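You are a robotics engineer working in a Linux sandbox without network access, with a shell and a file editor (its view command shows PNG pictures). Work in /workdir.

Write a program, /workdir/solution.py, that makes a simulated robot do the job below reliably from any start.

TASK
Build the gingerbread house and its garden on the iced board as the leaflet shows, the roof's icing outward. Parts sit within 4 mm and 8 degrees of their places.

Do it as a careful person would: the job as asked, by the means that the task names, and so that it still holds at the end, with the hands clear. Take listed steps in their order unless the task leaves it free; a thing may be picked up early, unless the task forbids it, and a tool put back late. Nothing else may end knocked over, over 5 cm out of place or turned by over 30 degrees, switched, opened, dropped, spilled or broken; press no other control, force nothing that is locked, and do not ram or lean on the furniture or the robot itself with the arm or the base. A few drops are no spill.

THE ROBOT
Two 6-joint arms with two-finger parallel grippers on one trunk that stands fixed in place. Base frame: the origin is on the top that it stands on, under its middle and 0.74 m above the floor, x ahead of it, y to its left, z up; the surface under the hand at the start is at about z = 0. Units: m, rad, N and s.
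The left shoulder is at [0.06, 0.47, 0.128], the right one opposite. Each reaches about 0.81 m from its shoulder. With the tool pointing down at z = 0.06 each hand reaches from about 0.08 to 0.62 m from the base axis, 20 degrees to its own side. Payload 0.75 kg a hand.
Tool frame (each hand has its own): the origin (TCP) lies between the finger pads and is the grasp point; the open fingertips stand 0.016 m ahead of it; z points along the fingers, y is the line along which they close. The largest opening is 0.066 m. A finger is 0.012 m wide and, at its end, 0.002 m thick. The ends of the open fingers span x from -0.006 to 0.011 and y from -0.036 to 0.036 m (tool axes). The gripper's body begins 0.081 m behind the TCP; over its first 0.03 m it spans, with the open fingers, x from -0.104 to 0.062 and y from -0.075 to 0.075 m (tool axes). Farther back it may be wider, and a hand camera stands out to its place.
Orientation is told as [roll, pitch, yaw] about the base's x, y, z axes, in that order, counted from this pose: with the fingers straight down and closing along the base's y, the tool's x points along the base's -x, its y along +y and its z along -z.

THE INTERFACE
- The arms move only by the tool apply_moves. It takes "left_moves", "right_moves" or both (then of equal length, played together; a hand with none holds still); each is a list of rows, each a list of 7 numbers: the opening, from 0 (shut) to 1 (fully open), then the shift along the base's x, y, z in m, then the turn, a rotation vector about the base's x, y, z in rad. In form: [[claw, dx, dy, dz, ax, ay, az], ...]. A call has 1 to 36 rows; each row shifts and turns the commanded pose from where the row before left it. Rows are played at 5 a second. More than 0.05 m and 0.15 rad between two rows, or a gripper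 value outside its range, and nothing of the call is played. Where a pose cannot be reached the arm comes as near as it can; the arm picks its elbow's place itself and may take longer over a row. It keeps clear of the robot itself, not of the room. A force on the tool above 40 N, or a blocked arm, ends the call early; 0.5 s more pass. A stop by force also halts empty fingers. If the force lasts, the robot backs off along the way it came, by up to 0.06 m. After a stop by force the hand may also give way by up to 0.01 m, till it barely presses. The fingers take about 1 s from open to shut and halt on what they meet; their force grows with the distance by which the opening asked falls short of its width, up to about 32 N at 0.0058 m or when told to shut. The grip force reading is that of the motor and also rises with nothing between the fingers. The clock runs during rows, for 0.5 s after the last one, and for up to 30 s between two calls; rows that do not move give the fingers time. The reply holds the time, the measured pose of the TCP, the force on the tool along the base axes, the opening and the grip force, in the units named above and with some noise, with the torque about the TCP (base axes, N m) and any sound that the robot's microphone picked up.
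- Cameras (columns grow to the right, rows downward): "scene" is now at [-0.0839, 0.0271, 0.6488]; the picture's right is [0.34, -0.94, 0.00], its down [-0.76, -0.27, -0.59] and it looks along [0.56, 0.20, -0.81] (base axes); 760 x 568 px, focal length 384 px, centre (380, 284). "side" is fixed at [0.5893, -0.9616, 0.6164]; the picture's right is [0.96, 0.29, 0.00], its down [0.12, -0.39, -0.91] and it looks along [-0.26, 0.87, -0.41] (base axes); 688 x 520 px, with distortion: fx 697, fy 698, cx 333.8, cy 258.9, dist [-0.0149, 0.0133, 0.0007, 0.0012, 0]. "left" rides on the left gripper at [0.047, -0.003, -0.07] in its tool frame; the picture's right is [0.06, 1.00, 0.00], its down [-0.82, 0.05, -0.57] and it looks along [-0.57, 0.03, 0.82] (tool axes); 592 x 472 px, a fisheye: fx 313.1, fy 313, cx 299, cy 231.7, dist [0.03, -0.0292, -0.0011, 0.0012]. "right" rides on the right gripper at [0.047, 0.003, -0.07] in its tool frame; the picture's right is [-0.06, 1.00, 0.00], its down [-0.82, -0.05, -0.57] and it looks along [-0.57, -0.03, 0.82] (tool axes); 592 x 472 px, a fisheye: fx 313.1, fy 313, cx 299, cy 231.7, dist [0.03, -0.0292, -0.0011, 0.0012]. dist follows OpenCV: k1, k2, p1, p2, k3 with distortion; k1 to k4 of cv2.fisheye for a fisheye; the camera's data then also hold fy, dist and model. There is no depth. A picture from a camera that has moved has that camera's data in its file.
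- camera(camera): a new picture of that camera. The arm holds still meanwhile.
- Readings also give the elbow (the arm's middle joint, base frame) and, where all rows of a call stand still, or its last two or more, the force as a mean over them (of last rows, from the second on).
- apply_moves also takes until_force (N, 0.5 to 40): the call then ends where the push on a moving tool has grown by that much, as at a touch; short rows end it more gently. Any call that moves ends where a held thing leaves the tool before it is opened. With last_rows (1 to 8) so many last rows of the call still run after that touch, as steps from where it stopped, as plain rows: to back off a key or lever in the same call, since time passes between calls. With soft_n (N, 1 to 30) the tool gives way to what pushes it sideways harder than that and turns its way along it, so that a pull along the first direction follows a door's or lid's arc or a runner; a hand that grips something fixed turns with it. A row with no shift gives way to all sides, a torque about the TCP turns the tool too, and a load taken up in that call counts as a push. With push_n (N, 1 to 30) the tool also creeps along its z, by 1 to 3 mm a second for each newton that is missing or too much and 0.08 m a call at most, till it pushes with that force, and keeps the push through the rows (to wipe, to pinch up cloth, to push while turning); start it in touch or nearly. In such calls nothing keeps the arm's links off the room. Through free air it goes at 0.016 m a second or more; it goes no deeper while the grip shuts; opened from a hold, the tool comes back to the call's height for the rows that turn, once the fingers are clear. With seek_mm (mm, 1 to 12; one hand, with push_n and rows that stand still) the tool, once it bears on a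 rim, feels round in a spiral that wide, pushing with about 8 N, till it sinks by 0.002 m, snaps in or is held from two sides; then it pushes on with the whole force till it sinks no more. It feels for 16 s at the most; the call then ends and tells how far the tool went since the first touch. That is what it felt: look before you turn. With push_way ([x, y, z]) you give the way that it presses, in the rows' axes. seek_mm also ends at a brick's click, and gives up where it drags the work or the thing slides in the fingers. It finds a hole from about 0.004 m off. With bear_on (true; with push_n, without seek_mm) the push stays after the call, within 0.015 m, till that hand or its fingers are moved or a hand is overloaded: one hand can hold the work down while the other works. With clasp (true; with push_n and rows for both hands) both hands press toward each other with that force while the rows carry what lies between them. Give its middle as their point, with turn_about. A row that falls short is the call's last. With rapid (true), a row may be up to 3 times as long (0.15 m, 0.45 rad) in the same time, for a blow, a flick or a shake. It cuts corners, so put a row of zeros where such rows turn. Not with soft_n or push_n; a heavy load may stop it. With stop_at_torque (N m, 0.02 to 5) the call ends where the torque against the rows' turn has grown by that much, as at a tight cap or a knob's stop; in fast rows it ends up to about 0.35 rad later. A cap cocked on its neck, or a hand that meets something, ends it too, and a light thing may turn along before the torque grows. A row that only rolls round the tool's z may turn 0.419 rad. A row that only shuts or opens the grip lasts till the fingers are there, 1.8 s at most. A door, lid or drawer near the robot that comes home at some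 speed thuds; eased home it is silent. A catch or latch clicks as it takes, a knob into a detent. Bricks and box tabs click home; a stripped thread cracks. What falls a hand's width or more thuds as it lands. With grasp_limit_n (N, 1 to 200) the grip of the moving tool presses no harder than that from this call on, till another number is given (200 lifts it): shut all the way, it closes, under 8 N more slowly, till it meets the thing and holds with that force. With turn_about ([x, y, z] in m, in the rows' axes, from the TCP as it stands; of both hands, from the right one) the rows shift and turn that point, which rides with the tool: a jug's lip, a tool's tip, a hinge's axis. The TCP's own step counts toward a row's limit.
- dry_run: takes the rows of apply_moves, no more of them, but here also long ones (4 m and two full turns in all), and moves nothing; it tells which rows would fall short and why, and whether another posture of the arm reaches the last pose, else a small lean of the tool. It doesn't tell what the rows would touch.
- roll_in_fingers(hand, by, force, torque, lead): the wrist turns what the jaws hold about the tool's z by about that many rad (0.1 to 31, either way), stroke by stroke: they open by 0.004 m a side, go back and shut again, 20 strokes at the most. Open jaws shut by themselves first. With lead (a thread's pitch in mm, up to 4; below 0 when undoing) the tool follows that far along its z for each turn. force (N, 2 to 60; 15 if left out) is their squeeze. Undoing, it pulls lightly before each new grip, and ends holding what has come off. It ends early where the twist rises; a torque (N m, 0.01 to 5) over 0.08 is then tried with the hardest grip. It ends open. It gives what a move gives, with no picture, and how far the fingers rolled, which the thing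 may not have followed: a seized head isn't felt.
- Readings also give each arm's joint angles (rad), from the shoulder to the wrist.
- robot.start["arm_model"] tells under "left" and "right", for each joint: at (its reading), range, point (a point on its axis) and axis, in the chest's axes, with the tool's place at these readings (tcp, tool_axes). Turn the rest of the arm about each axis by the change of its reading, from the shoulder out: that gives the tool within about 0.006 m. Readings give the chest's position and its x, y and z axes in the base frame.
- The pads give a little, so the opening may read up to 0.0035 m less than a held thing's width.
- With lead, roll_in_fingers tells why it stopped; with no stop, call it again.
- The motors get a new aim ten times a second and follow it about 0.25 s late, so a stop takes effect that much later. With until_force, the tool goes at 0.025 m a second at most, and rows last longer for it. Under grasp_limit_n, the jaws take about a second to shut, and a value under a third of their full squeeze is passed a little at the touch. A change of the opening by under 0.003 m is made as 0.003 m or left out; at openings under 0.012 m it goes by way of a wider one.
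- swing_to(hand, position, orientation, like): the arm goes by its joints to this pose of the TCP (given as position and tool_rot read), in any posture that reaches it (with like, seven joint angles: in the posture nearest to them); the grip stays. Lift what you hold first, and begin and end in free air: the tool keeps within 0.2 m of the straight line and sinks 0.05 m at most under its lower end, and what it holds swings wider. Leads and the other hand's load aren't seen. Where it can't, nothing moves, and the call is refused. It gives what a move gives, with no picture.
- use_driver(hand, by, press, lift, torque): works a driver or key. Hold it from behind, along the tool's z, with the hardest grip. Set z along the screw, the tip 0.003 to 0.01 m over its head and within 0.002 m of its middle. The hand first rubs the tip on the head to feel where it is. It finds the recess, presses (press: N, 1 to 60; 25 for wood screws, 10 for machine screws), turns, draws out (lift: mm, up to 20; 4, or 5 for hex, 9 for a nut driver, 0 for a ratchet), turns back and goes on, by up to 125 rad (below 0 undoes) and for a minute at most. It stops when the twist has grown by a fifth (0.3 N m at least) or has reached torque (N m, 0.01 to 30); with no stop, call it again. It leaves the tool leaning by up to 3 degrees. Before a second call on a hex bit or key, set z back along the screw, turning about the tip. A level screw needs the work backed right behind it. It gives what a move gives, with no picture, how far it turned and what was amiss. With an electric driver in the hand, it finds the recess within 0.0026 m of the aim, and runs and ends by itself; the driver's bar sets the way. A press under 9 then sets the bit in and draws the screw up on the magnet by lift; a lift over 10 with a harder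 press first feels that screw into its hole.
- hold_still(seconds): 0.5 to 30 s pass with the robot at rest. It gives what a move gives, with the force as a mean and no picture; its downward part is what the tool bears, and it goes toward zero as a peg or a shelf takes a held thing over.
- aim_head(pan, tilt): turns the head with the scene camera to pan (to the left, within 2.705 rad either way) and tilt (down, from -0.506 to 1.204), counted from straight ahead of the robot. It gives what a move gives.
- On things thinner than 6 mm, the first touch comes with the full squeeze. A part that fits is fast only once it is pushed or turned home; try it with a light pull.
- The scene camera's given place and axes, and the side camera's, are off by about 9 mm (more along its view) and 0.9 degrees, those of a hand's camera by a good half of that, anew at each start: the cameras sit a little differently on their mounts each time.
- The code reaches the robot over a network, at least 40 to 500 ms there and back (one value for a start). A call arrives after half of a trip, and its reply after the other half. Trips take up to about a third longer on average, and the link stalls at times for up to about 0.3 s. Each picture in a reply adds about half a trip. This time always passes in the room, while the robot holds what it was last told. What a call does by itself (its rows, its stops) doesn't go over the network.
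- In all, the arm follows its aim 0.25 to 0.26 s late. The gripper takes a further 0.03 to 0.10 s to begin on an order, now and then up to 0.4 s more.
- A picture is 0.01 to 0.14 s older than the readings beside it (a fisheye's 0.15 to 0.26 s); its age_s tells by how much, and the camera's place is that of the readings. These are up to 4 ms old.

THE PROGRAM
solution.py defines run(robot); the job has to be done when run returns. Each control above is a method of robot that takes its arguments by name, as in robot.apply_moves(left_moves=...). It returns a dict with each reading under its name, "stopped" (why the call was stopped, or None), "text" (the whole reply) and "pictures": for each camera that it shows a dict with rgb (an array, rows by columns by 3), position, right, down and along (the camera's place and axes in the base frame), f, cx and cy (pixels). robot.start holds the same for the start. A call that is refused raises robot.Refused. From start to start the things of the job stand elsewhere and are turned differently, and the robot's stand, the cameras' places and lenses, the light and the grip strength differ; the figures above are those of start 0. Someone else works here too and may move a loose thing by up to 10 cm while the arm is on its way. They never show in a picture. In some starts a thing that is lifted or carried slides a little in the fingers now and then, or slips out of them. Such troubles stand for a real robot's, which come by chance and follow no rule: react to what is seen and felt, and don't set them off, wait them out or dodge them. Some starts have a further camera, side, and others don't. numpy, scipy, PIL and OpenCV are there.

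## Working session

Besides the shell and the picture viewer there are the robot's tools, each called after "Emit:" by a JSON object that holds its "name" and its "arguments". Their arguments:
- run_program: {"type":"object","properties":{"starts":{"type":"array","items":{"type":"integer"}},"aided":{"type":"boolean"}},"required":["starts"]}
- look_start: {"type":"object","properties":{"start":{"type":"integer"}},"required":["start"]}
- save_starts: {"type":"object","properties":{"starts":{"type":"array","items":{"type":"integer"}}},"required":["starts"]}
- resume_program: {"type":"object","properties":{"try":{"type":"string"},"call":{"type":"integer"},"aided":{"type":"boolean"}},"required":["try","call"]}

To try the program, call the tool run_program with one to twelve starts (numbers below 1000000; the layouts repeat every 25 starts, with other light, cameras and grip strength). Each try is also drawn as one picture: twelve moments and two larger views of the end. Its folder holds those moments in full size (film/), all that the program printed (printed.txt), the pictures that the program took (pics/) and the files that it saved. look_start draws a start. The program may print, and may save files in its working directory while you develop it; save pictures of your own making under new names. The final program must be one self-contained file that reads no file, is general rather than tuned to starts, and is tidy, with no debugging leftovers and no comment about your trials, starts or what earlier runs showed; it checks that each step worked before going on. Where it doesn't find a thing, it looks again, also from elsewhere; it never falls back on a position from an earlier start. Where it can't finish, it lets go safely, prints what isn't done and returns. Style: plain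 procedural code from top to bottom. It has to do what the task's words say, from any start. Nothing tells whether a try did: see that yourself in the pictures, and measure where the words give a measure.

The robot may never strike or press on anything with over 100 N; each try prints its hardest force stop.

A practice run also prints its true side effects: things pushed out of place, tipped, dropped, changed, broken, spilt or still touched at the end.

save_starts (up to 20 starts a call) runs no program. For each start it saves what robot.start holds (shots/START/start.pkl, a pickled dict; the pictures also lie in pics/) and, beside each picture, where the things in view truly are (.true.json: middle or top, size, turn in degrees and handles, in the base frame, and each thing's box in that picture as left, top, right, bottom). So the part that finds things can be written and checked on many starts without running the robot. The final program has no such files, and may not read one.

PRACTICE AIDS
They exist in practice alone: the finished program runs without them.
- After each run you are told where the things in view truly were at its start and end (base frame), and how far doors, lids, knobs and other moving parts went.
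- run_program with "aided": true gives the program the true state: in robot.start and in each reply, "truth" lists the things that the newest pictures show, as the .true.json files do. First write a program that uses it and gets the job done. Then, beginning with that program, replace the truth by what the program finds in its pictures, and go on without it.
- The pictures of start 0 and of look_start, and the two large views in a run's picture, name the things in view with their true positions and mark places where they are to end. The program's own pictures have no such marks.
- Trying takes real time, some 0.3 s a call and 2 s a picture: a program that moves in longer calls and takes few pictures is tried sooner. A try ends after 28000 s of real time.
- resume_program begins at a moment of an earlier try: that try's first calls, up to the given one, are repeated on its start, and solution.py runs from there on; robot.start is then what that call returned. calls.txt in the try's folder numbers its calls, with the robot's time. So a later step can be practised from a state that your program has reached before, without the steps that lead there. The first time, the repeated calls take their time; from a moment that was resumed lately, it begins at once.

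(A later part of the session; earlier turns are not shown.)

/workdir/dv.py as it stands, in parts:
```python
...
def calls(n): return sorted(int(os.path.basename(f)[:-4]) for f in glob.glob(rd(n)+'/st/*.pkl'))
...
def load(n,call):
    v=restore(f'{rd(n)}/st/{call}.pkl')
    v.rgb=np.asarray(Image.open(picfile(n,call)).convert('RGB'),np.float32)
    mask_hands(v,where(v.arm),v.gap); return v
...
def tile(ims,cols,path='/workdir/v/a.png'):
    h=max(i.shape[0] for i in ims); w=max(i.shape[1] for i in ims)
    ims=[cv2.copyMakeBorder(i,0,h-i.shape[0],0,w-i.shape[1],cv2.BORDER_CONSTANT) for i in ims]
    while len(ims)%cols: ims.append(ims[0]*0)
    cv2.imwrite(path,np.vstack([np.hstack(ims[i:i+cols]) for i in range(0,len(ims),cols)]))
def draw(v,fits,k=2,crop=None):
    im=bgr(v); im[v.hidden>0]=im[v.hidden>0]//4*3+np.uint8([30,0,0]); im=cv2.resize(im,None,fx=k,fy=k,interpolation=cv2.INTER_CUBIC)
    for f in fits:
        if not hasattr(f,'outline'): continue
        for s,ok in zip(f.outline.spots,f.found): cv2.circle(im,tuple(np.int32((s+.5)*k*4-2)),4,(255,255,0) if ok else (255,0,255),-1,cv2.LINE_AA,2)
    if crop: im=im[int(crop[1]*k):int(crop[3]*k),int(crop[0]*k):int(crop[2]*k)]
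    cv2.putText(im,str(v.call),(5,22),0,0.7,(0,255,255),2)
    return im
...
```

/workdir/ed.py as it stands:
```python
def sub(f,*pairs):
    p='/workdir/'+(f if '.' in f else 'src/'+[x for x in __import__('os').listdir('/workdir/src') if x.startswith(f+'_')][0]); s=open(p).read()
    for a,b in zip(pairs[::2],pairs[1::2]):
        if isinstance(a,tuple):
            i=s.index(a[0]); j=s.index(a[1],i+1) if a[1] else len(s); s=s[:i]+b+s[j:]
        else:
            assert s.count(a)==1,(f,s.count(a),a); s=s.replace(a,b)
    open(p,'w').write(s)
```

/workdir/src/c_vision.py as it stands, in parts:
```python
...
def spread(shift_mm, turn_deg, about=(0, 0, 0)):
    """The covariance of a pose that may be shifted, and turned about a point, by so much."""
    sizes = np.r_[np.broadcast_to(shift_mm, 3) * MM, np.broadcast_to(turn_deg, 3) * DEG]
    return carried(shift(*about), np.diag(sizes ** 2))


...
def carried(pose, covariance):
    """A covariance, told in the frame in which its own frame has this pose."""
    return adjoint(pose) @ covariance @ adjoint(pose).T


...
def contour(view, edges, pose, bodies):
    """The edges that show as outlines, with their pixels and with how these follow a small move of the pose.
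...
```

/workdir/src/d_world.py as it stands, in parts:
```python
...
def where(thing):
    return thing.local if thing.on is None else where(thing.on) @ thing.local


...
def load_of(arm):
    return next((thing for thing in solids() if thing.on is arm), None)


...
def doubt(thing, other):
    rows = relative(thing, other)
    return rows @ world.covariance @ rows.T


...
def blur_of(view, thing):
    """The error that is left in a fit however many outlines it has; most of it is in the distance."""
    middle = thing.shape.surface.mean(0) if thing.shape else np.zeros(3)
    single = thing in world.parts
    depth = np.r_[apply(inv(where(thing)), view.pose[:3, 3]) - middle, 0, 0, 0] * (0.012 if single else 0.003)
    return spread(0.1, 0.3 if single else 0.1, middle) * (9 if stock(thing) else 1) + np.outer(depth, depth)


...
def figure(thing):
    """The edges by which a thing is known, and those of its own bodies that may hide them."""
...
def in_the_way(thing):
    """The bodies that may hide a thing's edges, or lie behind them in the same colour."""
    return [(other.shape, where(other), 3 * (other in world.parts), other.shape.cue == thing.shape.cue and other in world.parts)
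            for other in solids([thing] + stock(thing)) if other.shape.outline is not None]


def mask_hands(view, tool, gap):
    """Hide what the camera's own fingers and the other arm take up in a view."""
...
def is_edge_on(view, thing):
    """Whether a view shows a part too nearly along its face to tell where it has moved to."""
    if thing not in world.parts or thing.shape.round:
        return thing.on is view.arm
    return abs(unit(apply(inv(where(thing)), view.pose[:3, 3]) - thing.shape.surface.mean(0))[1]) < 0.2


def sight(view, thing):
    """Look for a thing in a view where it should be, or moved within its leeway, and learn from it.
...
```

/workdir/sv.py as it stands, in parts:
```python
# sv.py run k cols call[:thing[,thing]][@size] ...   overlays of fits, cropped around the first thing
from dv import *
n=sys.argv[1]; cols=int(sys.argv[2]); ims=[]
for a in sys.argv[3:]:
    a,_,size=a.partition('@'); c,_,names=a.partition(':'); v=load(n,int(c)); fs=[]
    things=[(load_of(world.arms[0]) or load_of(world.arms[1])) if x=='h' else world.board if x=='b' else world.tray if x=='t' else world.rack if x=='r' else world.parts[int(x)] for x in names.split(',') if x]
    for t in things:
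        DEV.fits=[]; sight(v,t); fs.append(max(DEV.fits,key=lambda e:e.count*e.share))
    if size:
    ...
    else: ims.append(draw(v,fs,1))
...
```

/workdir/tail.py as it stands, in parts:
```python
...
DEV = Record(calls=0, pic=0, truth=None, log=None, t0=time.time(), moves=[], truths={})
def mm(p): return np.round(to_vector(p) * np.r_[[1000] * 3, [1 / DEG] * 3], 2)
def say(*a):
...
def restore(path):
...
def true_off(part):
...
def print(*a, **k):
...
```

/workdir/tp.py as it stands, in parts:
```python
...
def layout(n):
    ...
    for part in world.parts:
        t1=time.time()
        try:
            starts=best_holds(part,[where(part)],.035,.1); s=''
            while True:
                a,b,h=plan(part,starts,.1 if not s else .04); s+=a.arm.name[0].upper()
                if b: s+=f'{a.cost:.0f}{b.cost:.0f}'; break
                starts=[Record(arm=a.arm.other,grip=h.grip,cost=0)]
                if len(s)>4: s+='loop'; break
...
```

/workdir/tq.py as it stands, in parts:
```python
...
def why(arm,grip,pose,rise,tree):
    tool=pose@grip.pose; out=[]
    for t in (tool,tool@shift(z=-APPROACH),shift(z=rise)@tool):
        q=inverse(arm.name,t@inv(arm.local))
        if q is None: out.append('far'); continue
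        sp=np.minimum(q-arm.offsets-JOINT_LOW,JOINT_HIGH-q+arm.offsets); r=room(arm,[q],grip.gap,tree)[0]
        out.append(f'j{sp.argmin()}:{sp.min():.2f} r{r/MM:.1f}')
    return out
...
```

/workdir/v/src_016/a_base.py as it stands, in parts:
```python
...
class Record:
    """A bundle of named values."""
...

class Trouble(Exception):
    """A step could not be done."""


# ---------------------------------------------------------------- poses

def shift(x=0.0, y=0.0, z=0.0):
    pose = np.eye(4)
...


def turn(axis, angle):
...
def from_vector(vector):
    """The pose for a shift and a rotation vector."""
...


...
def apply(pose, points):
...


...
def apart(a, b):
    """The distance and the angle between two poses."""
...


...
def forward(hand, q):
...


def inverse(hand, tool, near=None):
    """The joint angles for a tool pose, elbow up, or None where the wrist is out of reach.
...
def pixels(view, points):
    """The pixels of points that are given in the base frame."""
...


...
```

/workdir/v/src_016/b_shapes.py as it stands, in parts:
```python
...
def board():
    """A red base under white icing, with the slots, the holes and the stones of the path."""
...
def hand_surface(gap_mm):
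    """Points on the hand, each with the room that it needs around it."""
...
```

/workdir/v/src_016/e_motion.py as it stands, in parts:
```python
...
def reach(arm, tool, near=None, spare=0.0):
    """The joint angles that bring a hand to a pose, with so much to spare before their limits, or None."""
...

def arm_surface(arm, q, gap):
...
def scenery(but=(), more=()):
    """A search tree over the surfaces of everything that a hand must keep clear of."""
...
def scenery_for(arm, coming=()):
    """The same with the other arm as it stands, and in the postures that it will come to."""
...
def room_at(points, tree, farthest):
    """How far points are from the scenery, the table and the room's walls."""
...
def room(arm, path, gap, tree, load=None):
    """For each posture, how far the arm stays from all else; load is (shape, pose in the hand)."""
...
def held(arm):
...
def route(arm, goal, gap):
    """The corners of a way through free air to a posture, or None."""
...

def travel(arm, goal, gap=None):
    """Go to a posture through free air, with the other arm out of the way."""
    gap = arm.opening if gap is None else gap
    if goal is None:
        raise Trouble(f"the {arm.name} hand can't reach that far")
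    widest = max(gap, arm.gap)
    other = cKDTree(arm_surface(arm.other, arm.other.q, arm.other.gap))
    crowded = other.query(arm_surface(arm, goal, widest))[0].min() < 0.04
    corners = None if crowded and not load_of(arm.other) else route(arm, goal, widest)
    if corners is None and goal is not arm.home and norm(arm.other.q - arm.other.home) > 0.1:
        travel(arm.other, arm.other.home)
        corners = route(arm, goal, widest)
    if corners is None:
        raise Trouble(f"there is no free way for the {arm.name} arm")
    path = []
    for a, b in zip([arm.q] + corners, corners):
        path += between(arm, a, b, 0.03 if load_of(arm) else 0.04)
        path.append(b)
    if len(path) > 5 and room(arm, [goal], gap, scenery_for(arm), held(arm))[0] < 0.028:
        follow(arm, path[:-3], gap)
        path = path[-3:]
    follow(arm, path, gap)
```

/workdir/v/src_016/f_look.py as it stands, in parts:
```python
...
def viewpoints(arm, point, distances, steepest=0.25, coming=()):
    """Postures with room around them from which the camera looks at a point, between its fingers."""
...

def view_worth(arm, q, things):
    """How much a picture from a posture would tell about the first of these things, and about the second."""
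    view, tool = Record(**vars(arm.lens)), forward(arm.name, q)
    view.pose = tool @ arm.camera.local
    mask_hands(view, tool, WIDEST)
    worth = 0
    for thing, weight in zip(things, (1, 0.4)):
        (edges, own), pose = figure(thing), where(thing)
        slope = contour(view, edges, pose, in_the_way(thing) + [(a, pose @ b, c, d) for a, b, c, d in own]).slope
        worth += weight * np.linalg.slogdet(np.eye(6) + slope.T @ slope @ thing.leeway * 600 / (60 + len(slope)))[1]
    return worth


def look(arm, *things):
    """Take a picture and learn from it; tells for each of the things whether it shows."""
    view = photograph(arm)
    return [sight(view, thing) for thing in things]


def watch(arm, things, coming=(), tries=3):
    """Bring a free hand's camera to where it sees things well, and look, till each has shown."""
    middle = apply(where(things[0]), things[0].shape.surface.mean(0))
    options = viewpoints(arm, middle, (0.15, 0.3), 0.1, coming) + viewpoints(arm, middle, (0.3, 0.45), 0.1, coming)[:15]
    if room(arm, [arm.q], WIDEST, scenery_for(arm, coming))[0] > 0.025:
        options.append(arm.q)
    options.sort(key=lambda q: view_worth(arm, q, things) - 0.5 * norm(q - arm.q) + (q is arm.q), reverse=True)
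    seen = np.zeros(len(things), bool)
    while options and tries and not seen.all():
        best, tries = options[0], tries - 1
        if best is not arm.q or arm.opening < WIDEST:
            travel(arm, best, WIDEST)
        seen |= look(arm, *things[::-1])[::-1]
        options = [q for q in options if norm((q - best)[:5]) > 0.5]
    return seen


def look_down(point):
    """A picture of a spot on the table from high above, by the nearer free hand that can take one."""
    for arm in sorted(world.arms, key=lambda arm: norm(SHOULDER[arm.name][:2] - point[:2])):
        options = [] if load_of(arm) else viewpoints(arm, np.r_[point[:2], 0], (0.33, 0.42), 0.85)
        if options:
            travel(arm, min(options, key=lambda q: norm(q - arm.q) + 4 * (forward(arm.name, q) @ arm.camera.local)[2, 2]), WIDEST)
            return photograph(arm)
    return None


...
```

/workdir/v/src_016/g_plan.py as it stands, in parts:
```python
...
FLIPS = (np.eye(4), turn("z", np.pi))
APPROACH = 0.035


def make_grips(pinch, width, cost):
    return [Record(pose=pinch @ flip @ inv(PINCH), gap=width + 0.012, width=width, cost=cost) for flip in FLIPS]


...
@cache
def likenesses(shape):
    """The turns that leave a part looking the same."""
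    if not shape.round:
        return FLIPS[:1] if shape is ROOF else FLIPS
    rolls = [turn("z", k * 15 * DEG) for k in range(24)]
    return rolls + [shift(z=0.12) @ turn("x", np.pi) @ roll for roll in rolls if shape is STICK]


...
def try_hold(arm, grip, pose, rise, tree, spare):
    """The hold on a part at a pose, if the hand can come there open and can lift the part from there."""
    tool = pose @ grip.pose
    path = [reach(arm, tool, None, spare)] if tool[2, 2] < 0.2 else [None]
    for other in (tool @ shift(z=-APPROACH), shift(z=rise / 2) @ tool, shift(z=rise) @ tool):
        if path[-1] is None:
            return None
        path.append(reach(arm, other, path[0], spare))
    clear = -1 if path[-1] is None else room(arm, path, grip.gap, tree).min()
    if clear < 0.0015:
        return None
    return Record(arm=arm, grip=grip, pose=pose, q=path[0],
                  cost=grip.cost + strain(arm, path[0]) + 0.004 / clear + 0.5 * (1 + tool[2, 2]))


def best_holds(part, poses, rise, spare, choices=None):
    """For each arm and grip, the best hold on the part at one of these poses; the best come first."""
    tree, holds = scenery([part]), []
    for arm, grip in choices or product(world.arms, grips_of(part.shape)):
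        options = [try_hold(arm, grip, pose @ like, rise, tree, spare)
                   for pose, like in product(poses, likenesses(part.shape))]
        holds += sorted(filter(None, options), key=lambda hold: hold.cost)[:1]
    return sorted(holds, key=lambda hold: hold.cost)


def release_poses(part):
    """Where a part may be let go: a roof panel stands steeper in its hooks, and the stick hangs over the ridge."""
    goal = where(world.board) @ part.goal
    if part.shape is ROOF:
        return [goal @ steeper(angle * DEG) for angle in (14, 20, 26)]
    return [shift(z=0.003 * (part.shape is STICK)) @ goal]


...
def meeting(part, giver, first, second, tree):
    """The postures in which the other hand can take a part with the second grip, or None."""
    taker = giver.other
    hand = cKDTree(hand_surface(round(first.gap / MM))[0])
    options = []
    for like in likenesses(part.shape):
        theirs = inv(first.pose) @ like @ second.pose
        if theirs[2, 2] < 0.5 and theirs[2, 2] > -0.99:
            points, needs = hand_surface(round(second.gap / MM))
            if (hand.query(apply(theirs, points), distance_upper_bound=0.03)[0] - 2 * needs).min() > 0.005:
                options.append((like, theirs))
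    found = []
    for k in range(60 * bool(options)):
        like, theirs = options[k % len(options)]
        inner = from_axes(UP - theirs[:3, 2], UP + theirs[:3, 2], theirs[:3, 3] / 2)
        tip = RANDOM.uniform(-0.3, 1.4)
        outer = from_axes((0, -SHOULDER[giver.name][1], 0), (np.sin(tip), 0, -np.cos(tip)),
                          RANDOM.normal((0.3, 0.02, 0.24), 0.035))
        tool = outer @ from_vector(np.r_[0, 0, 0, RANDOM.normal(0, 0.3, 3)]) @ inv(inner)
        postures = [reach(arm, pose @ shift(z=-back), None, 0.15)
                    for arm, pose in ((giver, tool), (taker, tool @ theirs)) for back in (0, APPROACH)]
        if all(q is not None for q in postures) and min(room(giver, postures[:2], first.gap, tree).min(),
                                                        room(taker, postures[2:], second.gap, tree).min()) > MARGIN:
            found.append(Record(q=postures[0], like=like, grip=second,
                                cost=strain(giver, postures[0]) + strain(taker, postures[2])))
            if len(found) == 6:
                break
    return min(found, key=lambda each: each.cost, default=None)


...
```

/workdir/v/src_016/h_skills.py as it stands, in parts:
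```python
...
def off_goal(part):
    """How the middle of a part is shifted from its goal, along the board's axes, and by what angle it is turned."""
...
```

View /workdir/v/a.png

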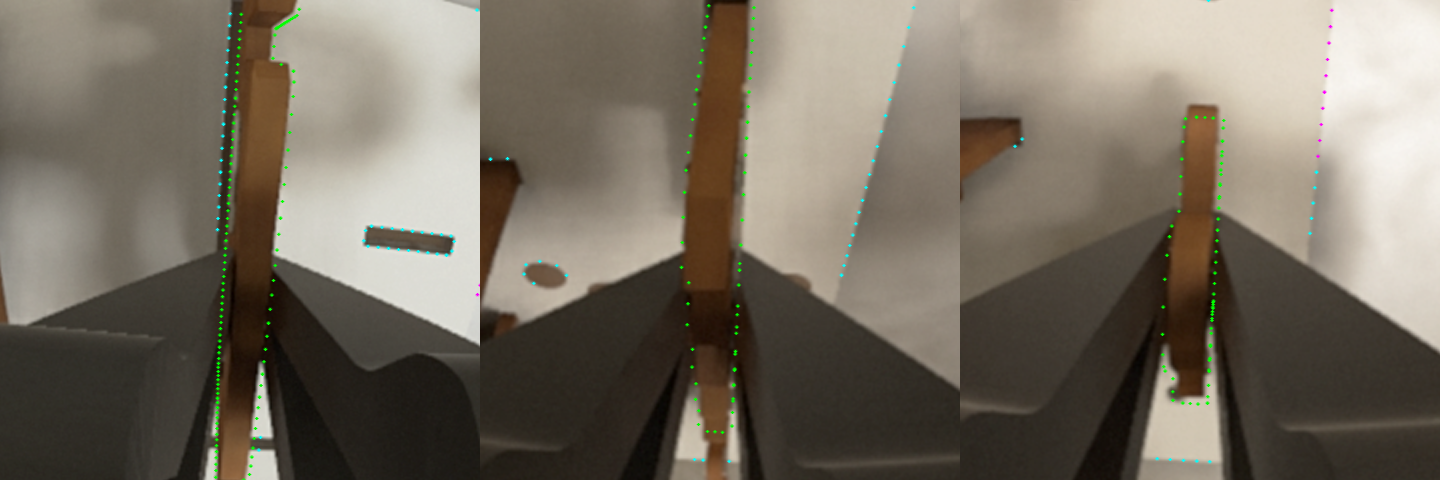

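```bash
cd /workdir && python3 - <<'E'
from dv import *
T=pickle.load(open('truth.pkl','rb'))
say({t['name'][-10:]:t['size'] for t in T[0]})
for n,c in (('016_start30',88),('016_start43',773),('016_start43',571)):
    v=load(n,c); part=load_of(v.arm); cam=v.arm.camera
    say(c,'gap',v.gap,'cam vs mount',mm(inv(v.arm.mount)@cam.local),'eye in part',apply(inv(where(part)),v.pose[:3,3])/MM,'part in pinch',mm(inv(PINCH)@part.local@part.grip.pose@PINCH))
    for row in {88:(150,200,240),773:(200,240,280),571:(215,240,290)}[c]:
        m=int(pixels(v,apply(where(v.arm),(0,0,.005)))[0]); r=v.rgb[row,m-30:m+35]; k=np.log(r[:,0]+12)-np.log(r[:,2]+12); b=np.flatnonzero(k>(k.max()+k.min())/2)
        e,own=figure(part); v.hidden[:]=0; o=contour(v,e,where(part),[(s,where(part)@p,mm_,bb) for s,p,mm_,bb in own]).spots; o=o[abs(o[:,1]-row)<5,0]
        say('   row',row,'brown',b[[0,-1]]+m-30+[-.5,.5] if len(b) else '','model',(o.min().round(1),o.max().round(1)) if len(o) else '')
E
```

```text
[0] {'ouse board': [0.28, 0.21, 0.016], ' side wall': [0.124, 0.006, 0.08], 'roof panel': [0.124, 0.006, 0.084], 'door gable': [0.142, 0.006, 0.123], ' tree half': [0.056, 0.006, 0.076], 'ndow gable': [0.142, 0.006, 0.123], 'rbread man': [0.049, 0.006, 0.07], 'read fence': [0.065, 0.006, 0.043], 'lollipop': [0.022, 0.021, 0.068], 'andy stick': [0.12, 0.012, 0.012]}
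[0] 88 gap 0.0043 cam vs mount [-2.5  5.9 -1.1 -0.   0.4 -0.1] eye in part [-38.9  -6.2 148.9] part in pinch [ 0.   0.1 -1.1  0.1  0.  -0.1]
[0]    row 150 brown [298.5 325.5] model (np.float64(296.0), np.float64(330.2))
[0]    row 200 brown [298.5 334.5] model (np.float64(293.0), np.float64(323.6))
[0]    row 240 brown [291.5 327.5] model (np.float64(291.2), np.float64(318.7))
[0] 773 gap 0.0036 cam vs mount [ 6.9 -0.4  1.2  0.1  0.3 -0.1] eye in part [-81.6   3.   76.3] part in pinch [ 1.4 -0.   1.   0.1  0.4 -0.2]
[0]    row 200 brown [261.5 284.5] model (np.float64(263.3), np.float64(288.3))
[0]    row 240 brown [265.5 293.5] model (np.float64(264.9), np.float64(286.5))
[0]    row 280 brown [273.5 280.5] model 
[0] 571 gap 0.0043 cam vs mount [ 6.8 -0.4  1.2  0.1  0.3 -0.1] eye in part [ 24.9  -3.2 141.6] part in pinch [-2.  -0.1 -0.3 -0.2 -1.3  0.2]
[0]    row 215 brown [261.5 294.5] model (np.float64(262.8), np.float64(287.6))
[0]    row 240 brown [259.5 291.5] model (np.float64(261.6), np.float64(286.2))
[0]    row 290 brown [245.5 307.5] model 
```

```bash
cd /workdir && cat > tv.py <<'E'
from dv import *
import re,itertools
rows=[]
for d in sorted(glob.glob(f'/workdir/runs/{sys.argv[1]}*')):
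    T=pickle.load(open(d+'/truths.pkl','rb')); n=os.path.basename(d); cs=calls(n)
    for l in open(d+'/log.txt'):
        m=re.match(r'\[(\d+)\] INSERT (.*) False',l)
        if m and 'lolli' not in l:
            c=max(x for x in cs if x<=int(m[1])); restore(f'{d}/st/{c}.pkl'); part=load_of(world.arms[0]) or load_of(world.arms[1]); DEV.truth=T.get(c); t=true_off(part)
            R=min((part.goal@x for x in likenesses(part.shape)),key=lambda g:apart(where(world.board)@g,where(part))[1])[:3,:3]
            if t: rows.append((n[-2:],part.name[-8:],c,'%d,%d,%d/%d'%(*np.round(R.T@t[0]),t[1])))
for k,g in itertools.groupby(rows,key=lambda r:r[:2]):
    g=list(g); say(*k,g[0][2],*[r[3] for r in g[:7]])
E
python3 tv.py 016
```

```text
[0] 26 ide wall 66 -1,0,8/2 -2,2,8/0
[0] 26 fence 622 1,1,6/0 3,0,8/1 1,1,6/1
[0] 27 ree half 264 2,5,8/1
[0] 27 fence 489 1,1,8/0 3,2,8/1 3,2,8/1 4,3,8/1 4,2,8/1 4,1,8/1 3,-1,7/0
[0] 28 ide wall 68 0,-2,8/1 0,-2,8/1
[0] 28 read man 615 2,1,6/2
[0] 30 ide wall 97 -3,3,8/0 -2,2,8/1 -1,4,8/0 -2,3,8/0 0,5,8/1 -2,4,8/0
[0] 30 ree half 390 1,0,6/1
[0] 30 read man 598 6,0,7/1 7,0,7/1 5,0,8/1 7,-1,8/1 6,-1,8/1 6,-1,8/1 7,-1,8/2
[0] 31 ide wall 70 6,2,8/1 7,3,8/1 7,2,8/1 3,1,7/0 7,3,8/1 6,3,8/1 6,4,8/1
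[0] 31 ree half 760 -4,0,7/1 -1,0,14/2 0,0,6/1 0,0,6/1 0,-1,6/1 1,-1,12/1
[0] 32 ide wall 67 -1,-5,8/1
[0] 34 ree half 725 176,19,-45/97 176,19,-45/97 176,19,-45/97
[0] 35 ide wall 76 1,1,1/1 1,0,0/1 2,1,8/2 -1,0,3/3 0,0,0/0 -1,0,0/0 2,1,8/1
[0] 35 ree half 407 -3,3,8/2 -3,2,8/1 -3,3,8/2 -4,-1,15/2 -3,0,5/1 -1,1,5/2 -3,0,5/2
[0] 36 ree half 263 -2,4,8/1 0,-3,8/1 0,-3,8/1 15,-1,23/3 7,-1,11/2
[0] 36 read man 596 1,-2,8/2
[0] 36 fence 641 2,2,7/1 1,3,7/0 1,2,7/0 0,3,7/1 1,3,7/0
[0] 42 ide wall 80 0,-3,8/1
[0] 43 read man 580 5,-4,8/1 3,-3,8/1 4,-4,8/1 2,-4,8/1 4,-5,8/1 2,-4,8/1 5,-2,8/1
[0] 43 fence 780 -1,2,8/2 -1,3,7/3 0,5,7/2 0,3,7/2 0,2,7/2
```

```bash
cd /workdir && cat > tw.py <<'E'
# error of the in-hand pose known from the grasp alone (before the first look at the part)
from dv import *
import re
rows=[]; null=open('/dev/null','w')
for d in sorted(glob.glob(f'/workdir/runs/{sys.argv[1]}*')):
    T=pickle.load(open(d+'/truths.pkl','rb')); n=os.path.basename(d); cs=calls(n); prev=''
    for c0,kind in re.findall(r'CK (\d+) (\w+)',open(d+'/log.txt').read()):
        if kind=='set_down' and prev in('take','hand_over'):
            c=min(x for x in cs if x>int(c0)); v=load(n,c); part=load_of(world.arms[0]) or load_of(world.arms[1])
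            if part and part.shape not in (ROOF,STICK) and 'red' not in part.name[:3]:
                DEV.log=null; sight(v,world.board); DEV.log=sys.stdout; DEV.truth=T.get(c); t=true_off(part); e=off_goal(part)[0]/MM
                R=min((part.goal@x for x in likenesses(part.shape)),key=lambda g:apart(where(world.board)@g,where(part))[1])[:3,:3]
                if t and norm(t[0]-e)<30: rows.append((part.name[:7],n[-2:],c,prev,R.T@(t[0]-e),t[1]))
        prev=kind
for k in sorted({r[0] for r in rows}):
    x=np.array([r[4] for r in rows if r[0]==k]); say(k,len(x),'rms',np.sqrt((x**2).mean(0)),'med',np.median(abs(x),0),'mean',x.mean(0))
say([(r[0],r[1],r[3][0],*r[4].round().astype(int).tolist(),r[5]) for r in rows if abs(r[4]).max()>3])
E
python3 tw.py 016
```

```text
[0] door ga 10 rms [0.9 1.2 1.8] med [0.8 0.9 1. ] mean [ 0.  -0.2  0.4]
[0] fence 11 rms [1.4 1.4 0.9] med [1.1 0.6 0.3] mean [ 0.3  0.5 -0. ]
[0] gingerb 11 rms [1.5 0.9 0.9] med [1.3 0.6 0.6] mean [-0.5 -0.3  0.4]
[0] lower t 24 rms [1.  1.2 1.9] med [0.7 0.8 0.7] mean [-0.   0.2 -0.4]
[0] pointed 14 rms [1.9 1.  2.6] med [1.4 1.1 2. ] mean [ 1.  -0.1  0.5]
[0] side wa 25 rms [1.3 0.9 1.5] med [0.8 0.7 1.1] mean [0.2 0.1 0.3]
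[0] window  10 rms [2.  1.1 1.2] med [0.9 0.9 1.1] mean [-1.   0.1  0.9]
[0] yellow  10 rms [2.6 1.3 0.9] med [2.3 1.2 0.6] mean [ 0.2 -0.3  0.6]
[0] [('pointed', '26', 'h', 4, -1, -5, 3), ('gingerb', '26', 't', -3, 0, -1, 1), ('yellow ', '26', 't', -4, 0, 0, 2), ('side wa', '27', 't', 0, 1, -5, 0), ('lower t', '27', 't', 0, 0, -4, 0), ('pointed', '27', 'h', 2, -1, -4, 2), ('lower t', '28', 't', 0, 1, -5, 2), ('pointed', '31', 'h', 1, 2, 5, 1), ('pointed', '31', 't', 4, 1, -1, 4), ('window ', '32', 't', -5, 1, 2, 5), ('lower t', '35', 'h', -2, 0, -5, 1), ('yellow ', '42', 't', 4, 1, 2, 1), ('door ga', '43', 't', 1, 1, -4, 0), ('fence', '43', 't', 2, 3, 0, 1)]
```

```bash
cd /workdir && python3 - <<'E'
from ed import sub
sub('a','''class Trouble(Exception):
    """A step could not be done."""
''','''class Trouble(Exception):
    """A step could not be done."""


class NoWay(Trouble):
    """An arm could not set out."""
''')
sub('e',('def travel(arm, goal, gap=None):','    path = []\n    for a, b in zip([arm.q]'),'''def travel(arm, goal, gap=None):
    """Go to a posture through free air; the other arm makes way if its hand is empty."""
    gap, other = arm.opening if gap is None else gap, arm.other
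    if goal is None:
        raise NoWay(f"the {arm.name} hand can't reach that far")
    widest, load = max(gap, arm.gap), held(arm)
    points = arm_surface(arm, goal, widest)
    if load:
        points = np.vstack([points, apply(forward(arm.name, goal) @ load[1], load[0].surface)])
    movable = not load_of(other) and goal is not arm.home and norm(other.q - other.home) > 0.1
    crowded = movable and cKDTree(arm_surface(other, other.q, other.gap)).query(points)[0].min() < 0.05
    corners = None if crowded else route(arm, goal, widest)
    if corners is None and movable:
        travel(other, other.home)
        corners = route(arm, goal, widest)
    if corners is None:
        raise NoWay(f"there is no free way for the {arm.name} arm")
''')
sub('f',('def view_worth(','def look(arm'),'''def view_worth(arm, q, things):
    """How much a picture from a posture would add to what is known of a part, and of its place on a second thing."""
    view, tool = Record(**vars(arm.lens)), forward(arm.name, q)
    view.pose = tool @ arm.camera.local
    mask_hands(view, tool, WIDEST)
    part, noise, worth = things[0], 0, 0
    for thing in things:
        (edges, own), pose = figure(thing), where(thing)
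        slope = contour(view, edges, pose, in_the_way(thing) + [(a, pose @ b, c, d) for a, b, c, d in own]).slope
        information = slope.T @ slope * 300 / (60 + len(slope)) + inv(spread(8, 8))
        noise += carried(inv(where(part)) @ pose, inv(information) + blur_of(view, thing))
        worth += 3 * np.log(min(len(slope) + 1, 60 if thing is part else 150))
    prior = doubt(part, things[1] if things[1:] else arm.camera) + part.leeway / 25
    return worth - 2 * is_edge_on(view, part) - np.linalg.slogdet(inv(inv(prior) + inv(noise)) + spread(0.25, 0.4))[1]


''',('def watch(arm','def look_down'),'''def watch(arm, things, coming=(), views=1):
    """Bring a free hand's camera to where it sees things well, and look, till each has shown in so many views."""
    middle = apply(where(things[0]), things[0].shape.surface.mean(0))
    options = viewpoints(arm, middle, (0.13, 0.25), 0.1, coming) + viewpoints(arm, middle, (0.25, 0.42), 0.1, coming)[:20]
    if room(arm, [arm.q], WIDEST, scenery_for(arm, coming))[0] > 0.025 and arm.opening == WIDEST:
        options.append(arm.q)
    seen = np.zeros(len(things), int)
    for _ in range(views + 3):
        if not options or seen.min() >= views:
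            break
        best = max(options, key=lambda q: view_worth(arm, q, things) - 0.3 * norm(q - arm.q))
        with suppress(NoWay):
            if best is not arm.q:
                travel(arm, best, WIDEST)
            seen += look(arm, *things[::-1])[::-1]
        options = [q for q in options if apart(forward(arm.name, q), forward(arm.name, best))[0] > 0.05]
    return seen > 0


''')
sub('g','''APPROACH = 0.035
''','''BACK = 0.035                                        # how far open fingers draw back to be clear of a part
''',('def make_grips(','@cache\ndef likenesses'),'''def make_grips(shape, pinch, width, cost):
    """The two grips at a pinch, each with the pose from which the fingers set out clear of the part."""
    grips = []
    for flip in FLIPS:
        pose = pinch @ flip @ inv(PINCH)
        points = apply(inv(pose), shape.surface)
        back = max(0.015 + 0.012 - points[abs(points[:, 0] - PINCH_X) < 0.02, 2].min(), 0.03)
        grips.append(Record(pose=pose, back=shift(z=-back), gap=width + 0.012, width=width, cost=cost))
    return grips


@cache
def grips_of(shape):
    grips = []
    if shape is STICK:
        for angle, station in product(range(-45, 46, 15), (0.06, 0.035, 0.085)):
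            grips += make_grips(shape, shift(z=station) @ turn("y", (90 + angle) * DEG) @ shift(z=-0.0035), 0.012,
                                abs(angle) / 60 + 20 * abs(station - 0.06))[:1]
    elif shape.round:
        for angle in range(60, 121, 15):
            grips += make_grips(shape, shift(z=0.031) @ turn("y", angle * DEG) @ shift(z=-0.0035), 0.004, 0.0)
        for angle in range(60, 181, 15):
            grips += make_grips(shape, shift(z=0.057) @ turn("y", angle * DEG), 0.022, 0.3)
    else:
        outline, middle = np.float32(shape.outline), shape.surface.mean(0) * (1, 0, 1)
        pad = box((-6.5, 0, 6.5), [0], (-11, -5, 0, 4, 9))
        for angle, lane in product(range(-120, 121, 15), np.linspace(-0.3, 0.3, 7) * np.ptp(outline, axis=0).max()):
            for depth in np.arange(-0.09, 0.02, 0.002):
                pinch = shift(*middle) @ turn("y", (180 + angle) * DEG) @ shift(lane, 0, depth)
                if sum(cv2.pointPolygonTest(outline, spot[::2], False) < 0 for spot in apply(pinch, pad)) < 3:
                    if apply(inv(pinch), shape.surface)[:, 2].min() > -0.04:
                        grips += make_grips(shape, pinch, 0.006, abs(angle) / 120 + 25 * abs(pinch[0, 3]))
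                    break
        for angle in range(-70, 71, 10) if shape is POINTED_TREE else ():
            grips += make_grips(shape, shift(z=0.064) @ turn("y", (180 + angle) * DEG), 0.006, abs(angle) / 120)
    return grips


''','for other in (tool @ shift(z=-APPROACH), shift(z=rise / 2) @ tool','for other in (tool @ grip.back, shift(z=rise / 2) @ tool',
'    if clear < 0.0015:\n','    if clear < 0.02 * spare:\n',
'''        postures = [reach(arm, pose @ shift(z=-back), None, 0.15)
                    for arm, pose in ((giver, tool), (taker, tool @ theirs)) for back in (0, APPROACH)]
''','''        postures = [reach(arm, pose, None, 0.15) for arm, pose in
                    zip((giver, giver, taker, taker), (tool, tool @ first.back, tool @ theirs, tool @ theirs @ second.back))]
''')
sub('tp.py',"starts=best_holds(part,[where(part)],.035,.1); s=''","starts=best_holds(part,[where(part)],.035,.08); s=''",
"starts=[Record(arm=a.arm.other,grip=h.grip,cost=0)]","starts=[Record(arm=a.arm.other,grip=Record(**{**vars(h.grip),'pose':h.grip.pose@PINCH@from_vector(RANDOM.normal(0,(.001,0,.001,0,.02,0)))@inv(PINCH)}),cost=0)]",
".1 if not s else .04",".12 if not s else .02")
E
export OMP_NUM_THREADS=1 OPENBLAS_NUM_THREADS=1; (timeout 560 python3 tp.py $(seq 0 2 24) > v/p0.txt & timeout 560 python3 tp.py $(seq 1 2 23) > v/p1.txt; wait); cat v/p0.txt v/p1.txt | grep -v '^\[0\] PRINT' | sort -n
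```

```text
0 [227. 148.  93.] L00 L00 L00 L00 L00 L00 L21 R10 L22 R01 L22 L11 L11 L21 RL00 22s
1 [327. 157. -88.] L00 L00 L00 L00 L00 L00 L21 L11 R11 L01 R11 L01 R11 X0/22 RL00 25s
2 [289. 166. -89.] L00 L00 L00 L00 L00 L00 L21 L11 R11 L11 R11 L01 R11 R22 X0/12 23s
3 [333. 166. -89.] L00 L00 L00 L00 L00 L00 L22 L11 R11 L11 R12 L11 R11 L21 RL00 22s
4 [261. 147. -19.] L00 L00 L00 L00 L00 L00 L21 L11 LRL00 L11 R11 L01 RL01 LR01 LRL00 25s
5 [303. 161. -86.] L00 L00 L00 L00 L00 L00 L32 L11 R10 L01 R11 L11 R11 RL00 RL00 20s
6 [ 241.  242. -179.] L00 L00 L00 L00 L01 L00 L21 L10 L11 L01 L11 L01 L12 LRL01 RL00 22s
7 [271. 187. 169.] L11 L00 L00 L00 L00 L00 L22 L11 L21 L01 R11 L11 L12 LRL00 RL00 22s
8 [345. 188. -92.] L00 L00 L00 L00 L00 L00 L11 L11 R11 L01 L12 L01 L11 R23 L22 22s
9 [330. 137. -90.] L00 L00 L00 L00 L00 L00 L21 L11 R10 L11 R11 L01 R11 L22 RL00 23s
10 [302. 170.  12.] L21 L00 L00 L00 L00 L00 L22 L11 LRL01 L11 RL01 L11 L11 R32 RL00 22s
11 [300. 208.   5.] L11 L00 L00 L00 L00 L00 L11 L11 L11 L01 L11 L01 L11 R22 R21 18s
12 [255. 132.  -7.] L00 L00 L00 L00 L00 L00 L22 L11 LRL01 R11 R12 R01 RL01 X0/20 LR01 27s
13 [173. 163.  93.] L11 L00 L00 L00 L00 L00 L22 R10 LRL01 R01 L11 R11 L11 RL00 L21 22s
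14 [313. 172. -88.] L00 L00 L00 L00 L00 L00 L21 L11 R11 L12 R12 L11 R11 X0/23 RL00 24s
15 [338. 135. -89.] L00 L00 L00 L00 L00 L00 L21 L11 R10 L11 R11 L01 R11 R21 X0/12 24s
16 [292. 243. -86.] L00 L00 L00 L00 L00 L00 L11 L11 L11 L01 L01 L01 R12 LR01 RL00 20s
17 [292. 142. -88.] L00 L00 L00 L00 L00 L00 L21 L11 R10 L01 R01 L01 R11 X0/20 X1/12 25s
18 [253. 166. -23.] L10 L00 L00 L00 L00 L00 L11 L11 L11 L11 R12 L01 L11 X0/22 RL00 22s
19 [359. 143. -88.] L11 L00 L00 L00 L00 L00 L21 L11 R11 L12 R11 L11 R11 RL00 RL01 22s
20 [249. 161. 170.] L10 L00 L00 L00 L00 L00 R22 L11 L21 L11 R11 L01 L11 LRL00 X0/11 22s
21 [283. 221. -90.] L11 L00 L00 L00 L00 L00 L11 L11 R11 L11 L12 L01 L11 R21 LRL00 25s
22 [342. 205.  86.] L11 L00 L00 L00 L00 L00 L11 L10 L11 L01 L11 L01 L11 RL00 R23 23s
23 [193. 172.  90.] L00 L00 L00 L00 L00 L00 L11 R10 L11 L01 L11 L01 L11 RL00 L21 22s
24 [266. 199. -87.] L10 L00 L00 L00 L00 L00 L11 L11 R11 L01 L12 L01 L11 LR00 LRL00 26s
```

```bash
cd /workdir && cat > tx.py <<'E'
from tp import *
for n,k in [map(int,a.split(':')) for a in sys.argv[1:]]:
    layout(n)
    for p in world.parts[:k]: put(p,world.board,p.goal,IN_SLOT)
    part=world.parts[k]; tree=scenery([part]); out=[]
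    for arm,grip,like in product(world.arms,grips_of(part.shape),likenesses(part.shape)):
        tool=where(part)@like@grip.pose
        if tool[2,2]>-.3: continue
        qs=[inverse(arm.name,t) for t in (tool,tool@grip.back,shift(z=.035)@tool)]
        if any(q is None for q in qs): continue
        sp=np.min([np.minimum(q-JOINT_LOW,JOINT_HIGH-q) for q in qs],0); r=room(arm,qs,grip.gap,tree)
        pts,needs=hand_surface(round(grip.gap/MM)); P=apply(forward(arm.name,qs[r.argmin()]),pts); d=room_at(P,tree,.04)-needs; i=d.argmin()
        out.append((min(sp.min()/.08,r.min()/.0016),arm.name[0],grip.width,round(tool[2,2],2),f'j{sp.argmin()}',round(sp.min(),2),r/MM,'hand',round(d[i]/MM,1),(pts[i]/MM).astype(int),(P[i]/MM).astype(int)))
    say(n,'ball',apply(where(part),(0,0,.057))/MM,'tip',where(part)[:3,3]/MM,'tray',mm(where(world.tray))[[0,1,5]],len(out))
    for o in sorted(out,key=lambda o:-o[0])[:1]: say('    ',*o[1:])
E
python3 tx.py 1:13 2:14 12:13 14:13 15:14 17:13 18:13 20:14
```

```text
[0] 1 ball [439.2  63.   11.1] tip [470.9  15.9   6. ] tray [ 232.9 -129.   -87. ] 204
[0]      r 0.004 -0.91 j2 0.14 [ 0.1 15.5 14.6] hand 0.1 [ -1 -10  15] [448  34   0]
[0] 2 ball [407.  -18.7  11.1] tip [461.6 -34.3   6. ] tray [ 319. -117.  -90.] 237
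[0]      r 0.022 -1.0 j2 0.08 [ 1.8 13.4 17.6] hand 1.8 [-5 18  5] [393 -33  13]
[0] 12 ball [407.2 139.9  11.1] tip [404.2  83.2   6. ] tray [ 326.1 -144.8  -65. ] 216
[0]      r 0.004 -0.82 j2 0.14 [ 0.9 13.8 15.4] hand 0.9 [ 3 11 12] [394 115   7]
[0] 14 ball [487.9 216.6  11.1] tip [431.2 212.6   6. ] tray [ 352.8 -127.6  -94. ] 160
[0]      l 0.004 -0.66 j4 0.31 [-3.   1.8 -2. ] hand -3.0 [ 9 10 15] [458 217  -3]
[0] 15 ball [ 371.2 -258.1   11.1] tip [ 425.2 -240.5    6. ] tray [ 320.9 -125.   -93. ] 226
[0]      r 0.004 -0.96 j1 0.71 [ 1.1 21.8 18.2] hand 1.1 [-1 10 15] [ 397 -240    1]
[0] 17 ball [299.7 235.1  27.1] tip [322.8 286.9  22. ] tray [ 250.3 -119.4  -83. ] 256
[0]      l 0.004 -0.91 j4 0.36 [0.8 1.2 0.9] hand 0.8 [ 16 -19 -23] [318 254  64]
[0] 18 ball [76.  35.1 11.1] tip [ 98.2 -17.2   6. ] tray [ 261.6 -115.4 -103. ] 364
[0]      r 0.004 -0.82 j4 0.2 [ 1.7 17.6  1.3] hand 1.3 [ 22 -75 -81] [ 31 -52 129]
[0] 20 ball [289.9  30.2  11.1] tip [233.2  27.2   6. ] tray [ 295.9 -131.2  -78. ] 278
[0]      r 0.004 -0.88 j1 0.34 [-0.1 14.2  2.3] hand -0.1 [ -1 -10  15] [267  20   0]
```

```bash
cd /workdir && python3 - <<'E'
from ed import sub
sub('g',('''        for angle in range(60, 121, 15):
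            grips += make_grips(shape, shift(z=0.031)''','    else:\n        outline, middle'),'''        stem = [(0.031, angle) for angle in range(60, 121, 15)] + [(0.024, 90), (0.024, 120), (0.037, 60), (0.037, 90)]
        for (station, angle), short in product(stem, (0.0035, 0.0055)):
            grips += make_grips(shape, shift(z=station) @ turn("y", angle * DEG) @ shift(z=-short), 0.004,
                                400 * (short - 0.0035) + 30 * abs(station - 0.031))
        for angle, short in product(range(60, 181, 15), (0, 0.003)):
            grips += make_grips(shape, shift(z=0.057) @ turn("y", angle * DEG) @ shift(z=-short), 0.022, 0.3 + 200 * short)
''',('def best_holds(','def release_poses'),'''def best_holds(part, poses, rise, spare, choices=None, more=()):
    """For each arm and grip, the best hold on the part at one of these poses; the best come first."""
    tree, holds = scenery([part], more), []
    for arm, grip in choices or product(world.arms, grips_of(part.shape)):
        options = [try_hold(arm, grip, pose @ like, rise, tree, spare)
                   for pose, like in product(poses, likenesses(part.shape))]
        holds += sorted(filter(None, options), key=lambda hold: hold.cost)[:1]
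    return sorted(holds, key=lambda hold: hold.cost)


def finished_house():
    """The surfaces of the parts as they will stand on the board."""
    return [apply(where(world.board) @ part.goal, part.shape.surface) for part in world.parts[:-2]]


''')
sub('tp.py',"starts=best_holds(part,[where(part)],.035,.08); s=''","starts=best_holds(part,[where(part)],.035,.08); s=''\n            if not starts: starts=best_holds(part,[where(part)],.035,.02); s='~'",
".12 if not s else .02",".12 if s in '~' else .02","        t1=time.time()\n","        if world.parts.index(part)<int(os.environ.get('FROM',0)): put(part,world.board,part.goal,IN_SLOT); continue\n")
E
export OMP_NUM_THREADS=1 OPENBLAS_NUM_THREADS=1 FROM=13; (timeout 560 python3 tp.py $(seq 0 2 24) > v/p0.txt & timeout 560 python3 tp.py $(seq 1 2 23) > v/p1.txt; wait); cat v/p0.txt v/p1.txt | grep -v '^\[0\] PRINT' | sort -n | sed 's/\[.*\]//' | tr '\n' ';'
```

```text
0  L21 RL00 8s;1  RL00 RL00 11s;2  R22 RL01 8s;3  L21 L42 6s;4  L32 LR01 8s;5  RL00 RL00 10s;6  L22 RL00 10s;7  L32 L22 7s;8  R21 L22 6s;9  L22 RL00 10s;10  R32 RL00 5s;11  R22 R21 3s;12  ~LR01 LR01 14s;13  RL00 L21 10s;14  X0/51 RL00 19s;15  R21 RL00 9s;16  LR01 RL00 10s;17  ~LR00 RL00 16s;18  RL00 RL00 11s;19  R32 RL01 8s;20  LRL00 RL01 15s;21  R21 LRL00 15s;22  RL00 R23 10s;23  RL00 L21 9s;24  LR00 L32 12s;
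```

```bash
cd /workdir && grep -E "red lolli" runs/016_start34/log.txt | cut -c1-150 | tail -14; grep -E "red lolli" runs/016_start31/log.txt | cut -c1-150 | sed -n '6,12p'; python3 sv.py 016_start34 3 799:14 801:14@200 $(python3 -c "
from dv import *
print(*[f'{c}:14' for c in calls('016_start34') if 801<c<806][:1],file=sys.stderr)" 2>&1 >/dev/null) > /dev/null 2>&1 || python3 -c "
from dv import *
say([c for c in calls('016_start34') if c>795])
tile([draw(load('016_start34',c),[],1) for c in calls('016_start34') if c>=799][:2],2)"
```

```text
[42]   sight 28r red lollipop ok 55/0.89s6 [ 0.1  0.6 -0.   0.   0.3 -0.1]
[42]   sight 25l red lollipop NO 0/0.00s-1 0/0.00s-1 0/0.00s-1 0/0.00s-1
[42]   sight 22l red lollipop ok 67/0.96s10 [ 1.1  2.7  0.5  0.  -0.2 -0.2]
[42]   sight 20l red lollipop NO 0/0.00s-1 0/0.00s-1 0/0.00s-1 0/0.00s-1
[42]   sight 18l red lollipop ok 61/1.00s8 [-0.5  2.4 -0.4 -0.1 -0.4 -0.3]
[42]   sight 15l red lollipop NO 0/0.00s-1 0/0.00s-1 0/0.00s-1 0/0.00s-1
[42]   sight 13l red lollipop ok 65/1.00s7 [ 0.2 -0.6  2.2  0.   0.2  0.1]
[42]   sight 10r red lollipop ok 58/0.85s10 [-2.1 -0.6 -3.9  0.1 -0.3 -0. ]
[42]   sight 8l red lollipop NO 0/0.00s-1 0/0.00s-1 0/0.00s-1 0/0.00s-1
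[42]   sight 6l red lollipop ok 66/0.89s7 [-0.7  1.2  0.7  0.  -0.1 -0.2]
[795] === CK 795 take red lollipop right grip [-3.4  0.  30.1  0.  75.   0. ] cost 0.6 t 2178
[799]   sight 799r red lollipop NO 18/0.30s-1 28/0.49s-1 28/0.49s-1 28/0.49s-1
[799] PRINT red lollipop: it isn't where it was
[826] PRINT red lollipop: the red lollipop can't be found
[44]   sight 24l red lollipop ok 60/0.88s4 [-0.9 -0.5  0.6  0.1 -0.3  0.1]
[44]   sight 21l red lollipop ok 67/0.97s19 [ 3.3  0.   1.3  0.1 -0.2 -0.1]
[44]   sight 18l red lollipop NO 0/0.00s-1 0/0.00s-1 0/0.00s-1 0/0.00s-1
[44]   sight 16l red lollipop ok 62/0.91s3 [-0.5 -0.2 -1.1  0.1 -0.4  0.1]
[44]   sight 13l red lollipop ok 60/0.88s5 [-0.1  1.1 -0.7 -0.1  0.2 -0.1]
[44]   sight 10r red lollipop ok 53/0.78s1 56/0.82s2 [-0.8  0.5 -0.5  0.   0.  -0.1]
[44]   sight 8l red lollipop ok 63/0.97s4 [-0.3 -0.1  1.4  0.3  0.   0. ]
[0] [799, 802, 804, 806, 808, 810, 812, 814, 816, 818, 820, 822, 824, 826]
```

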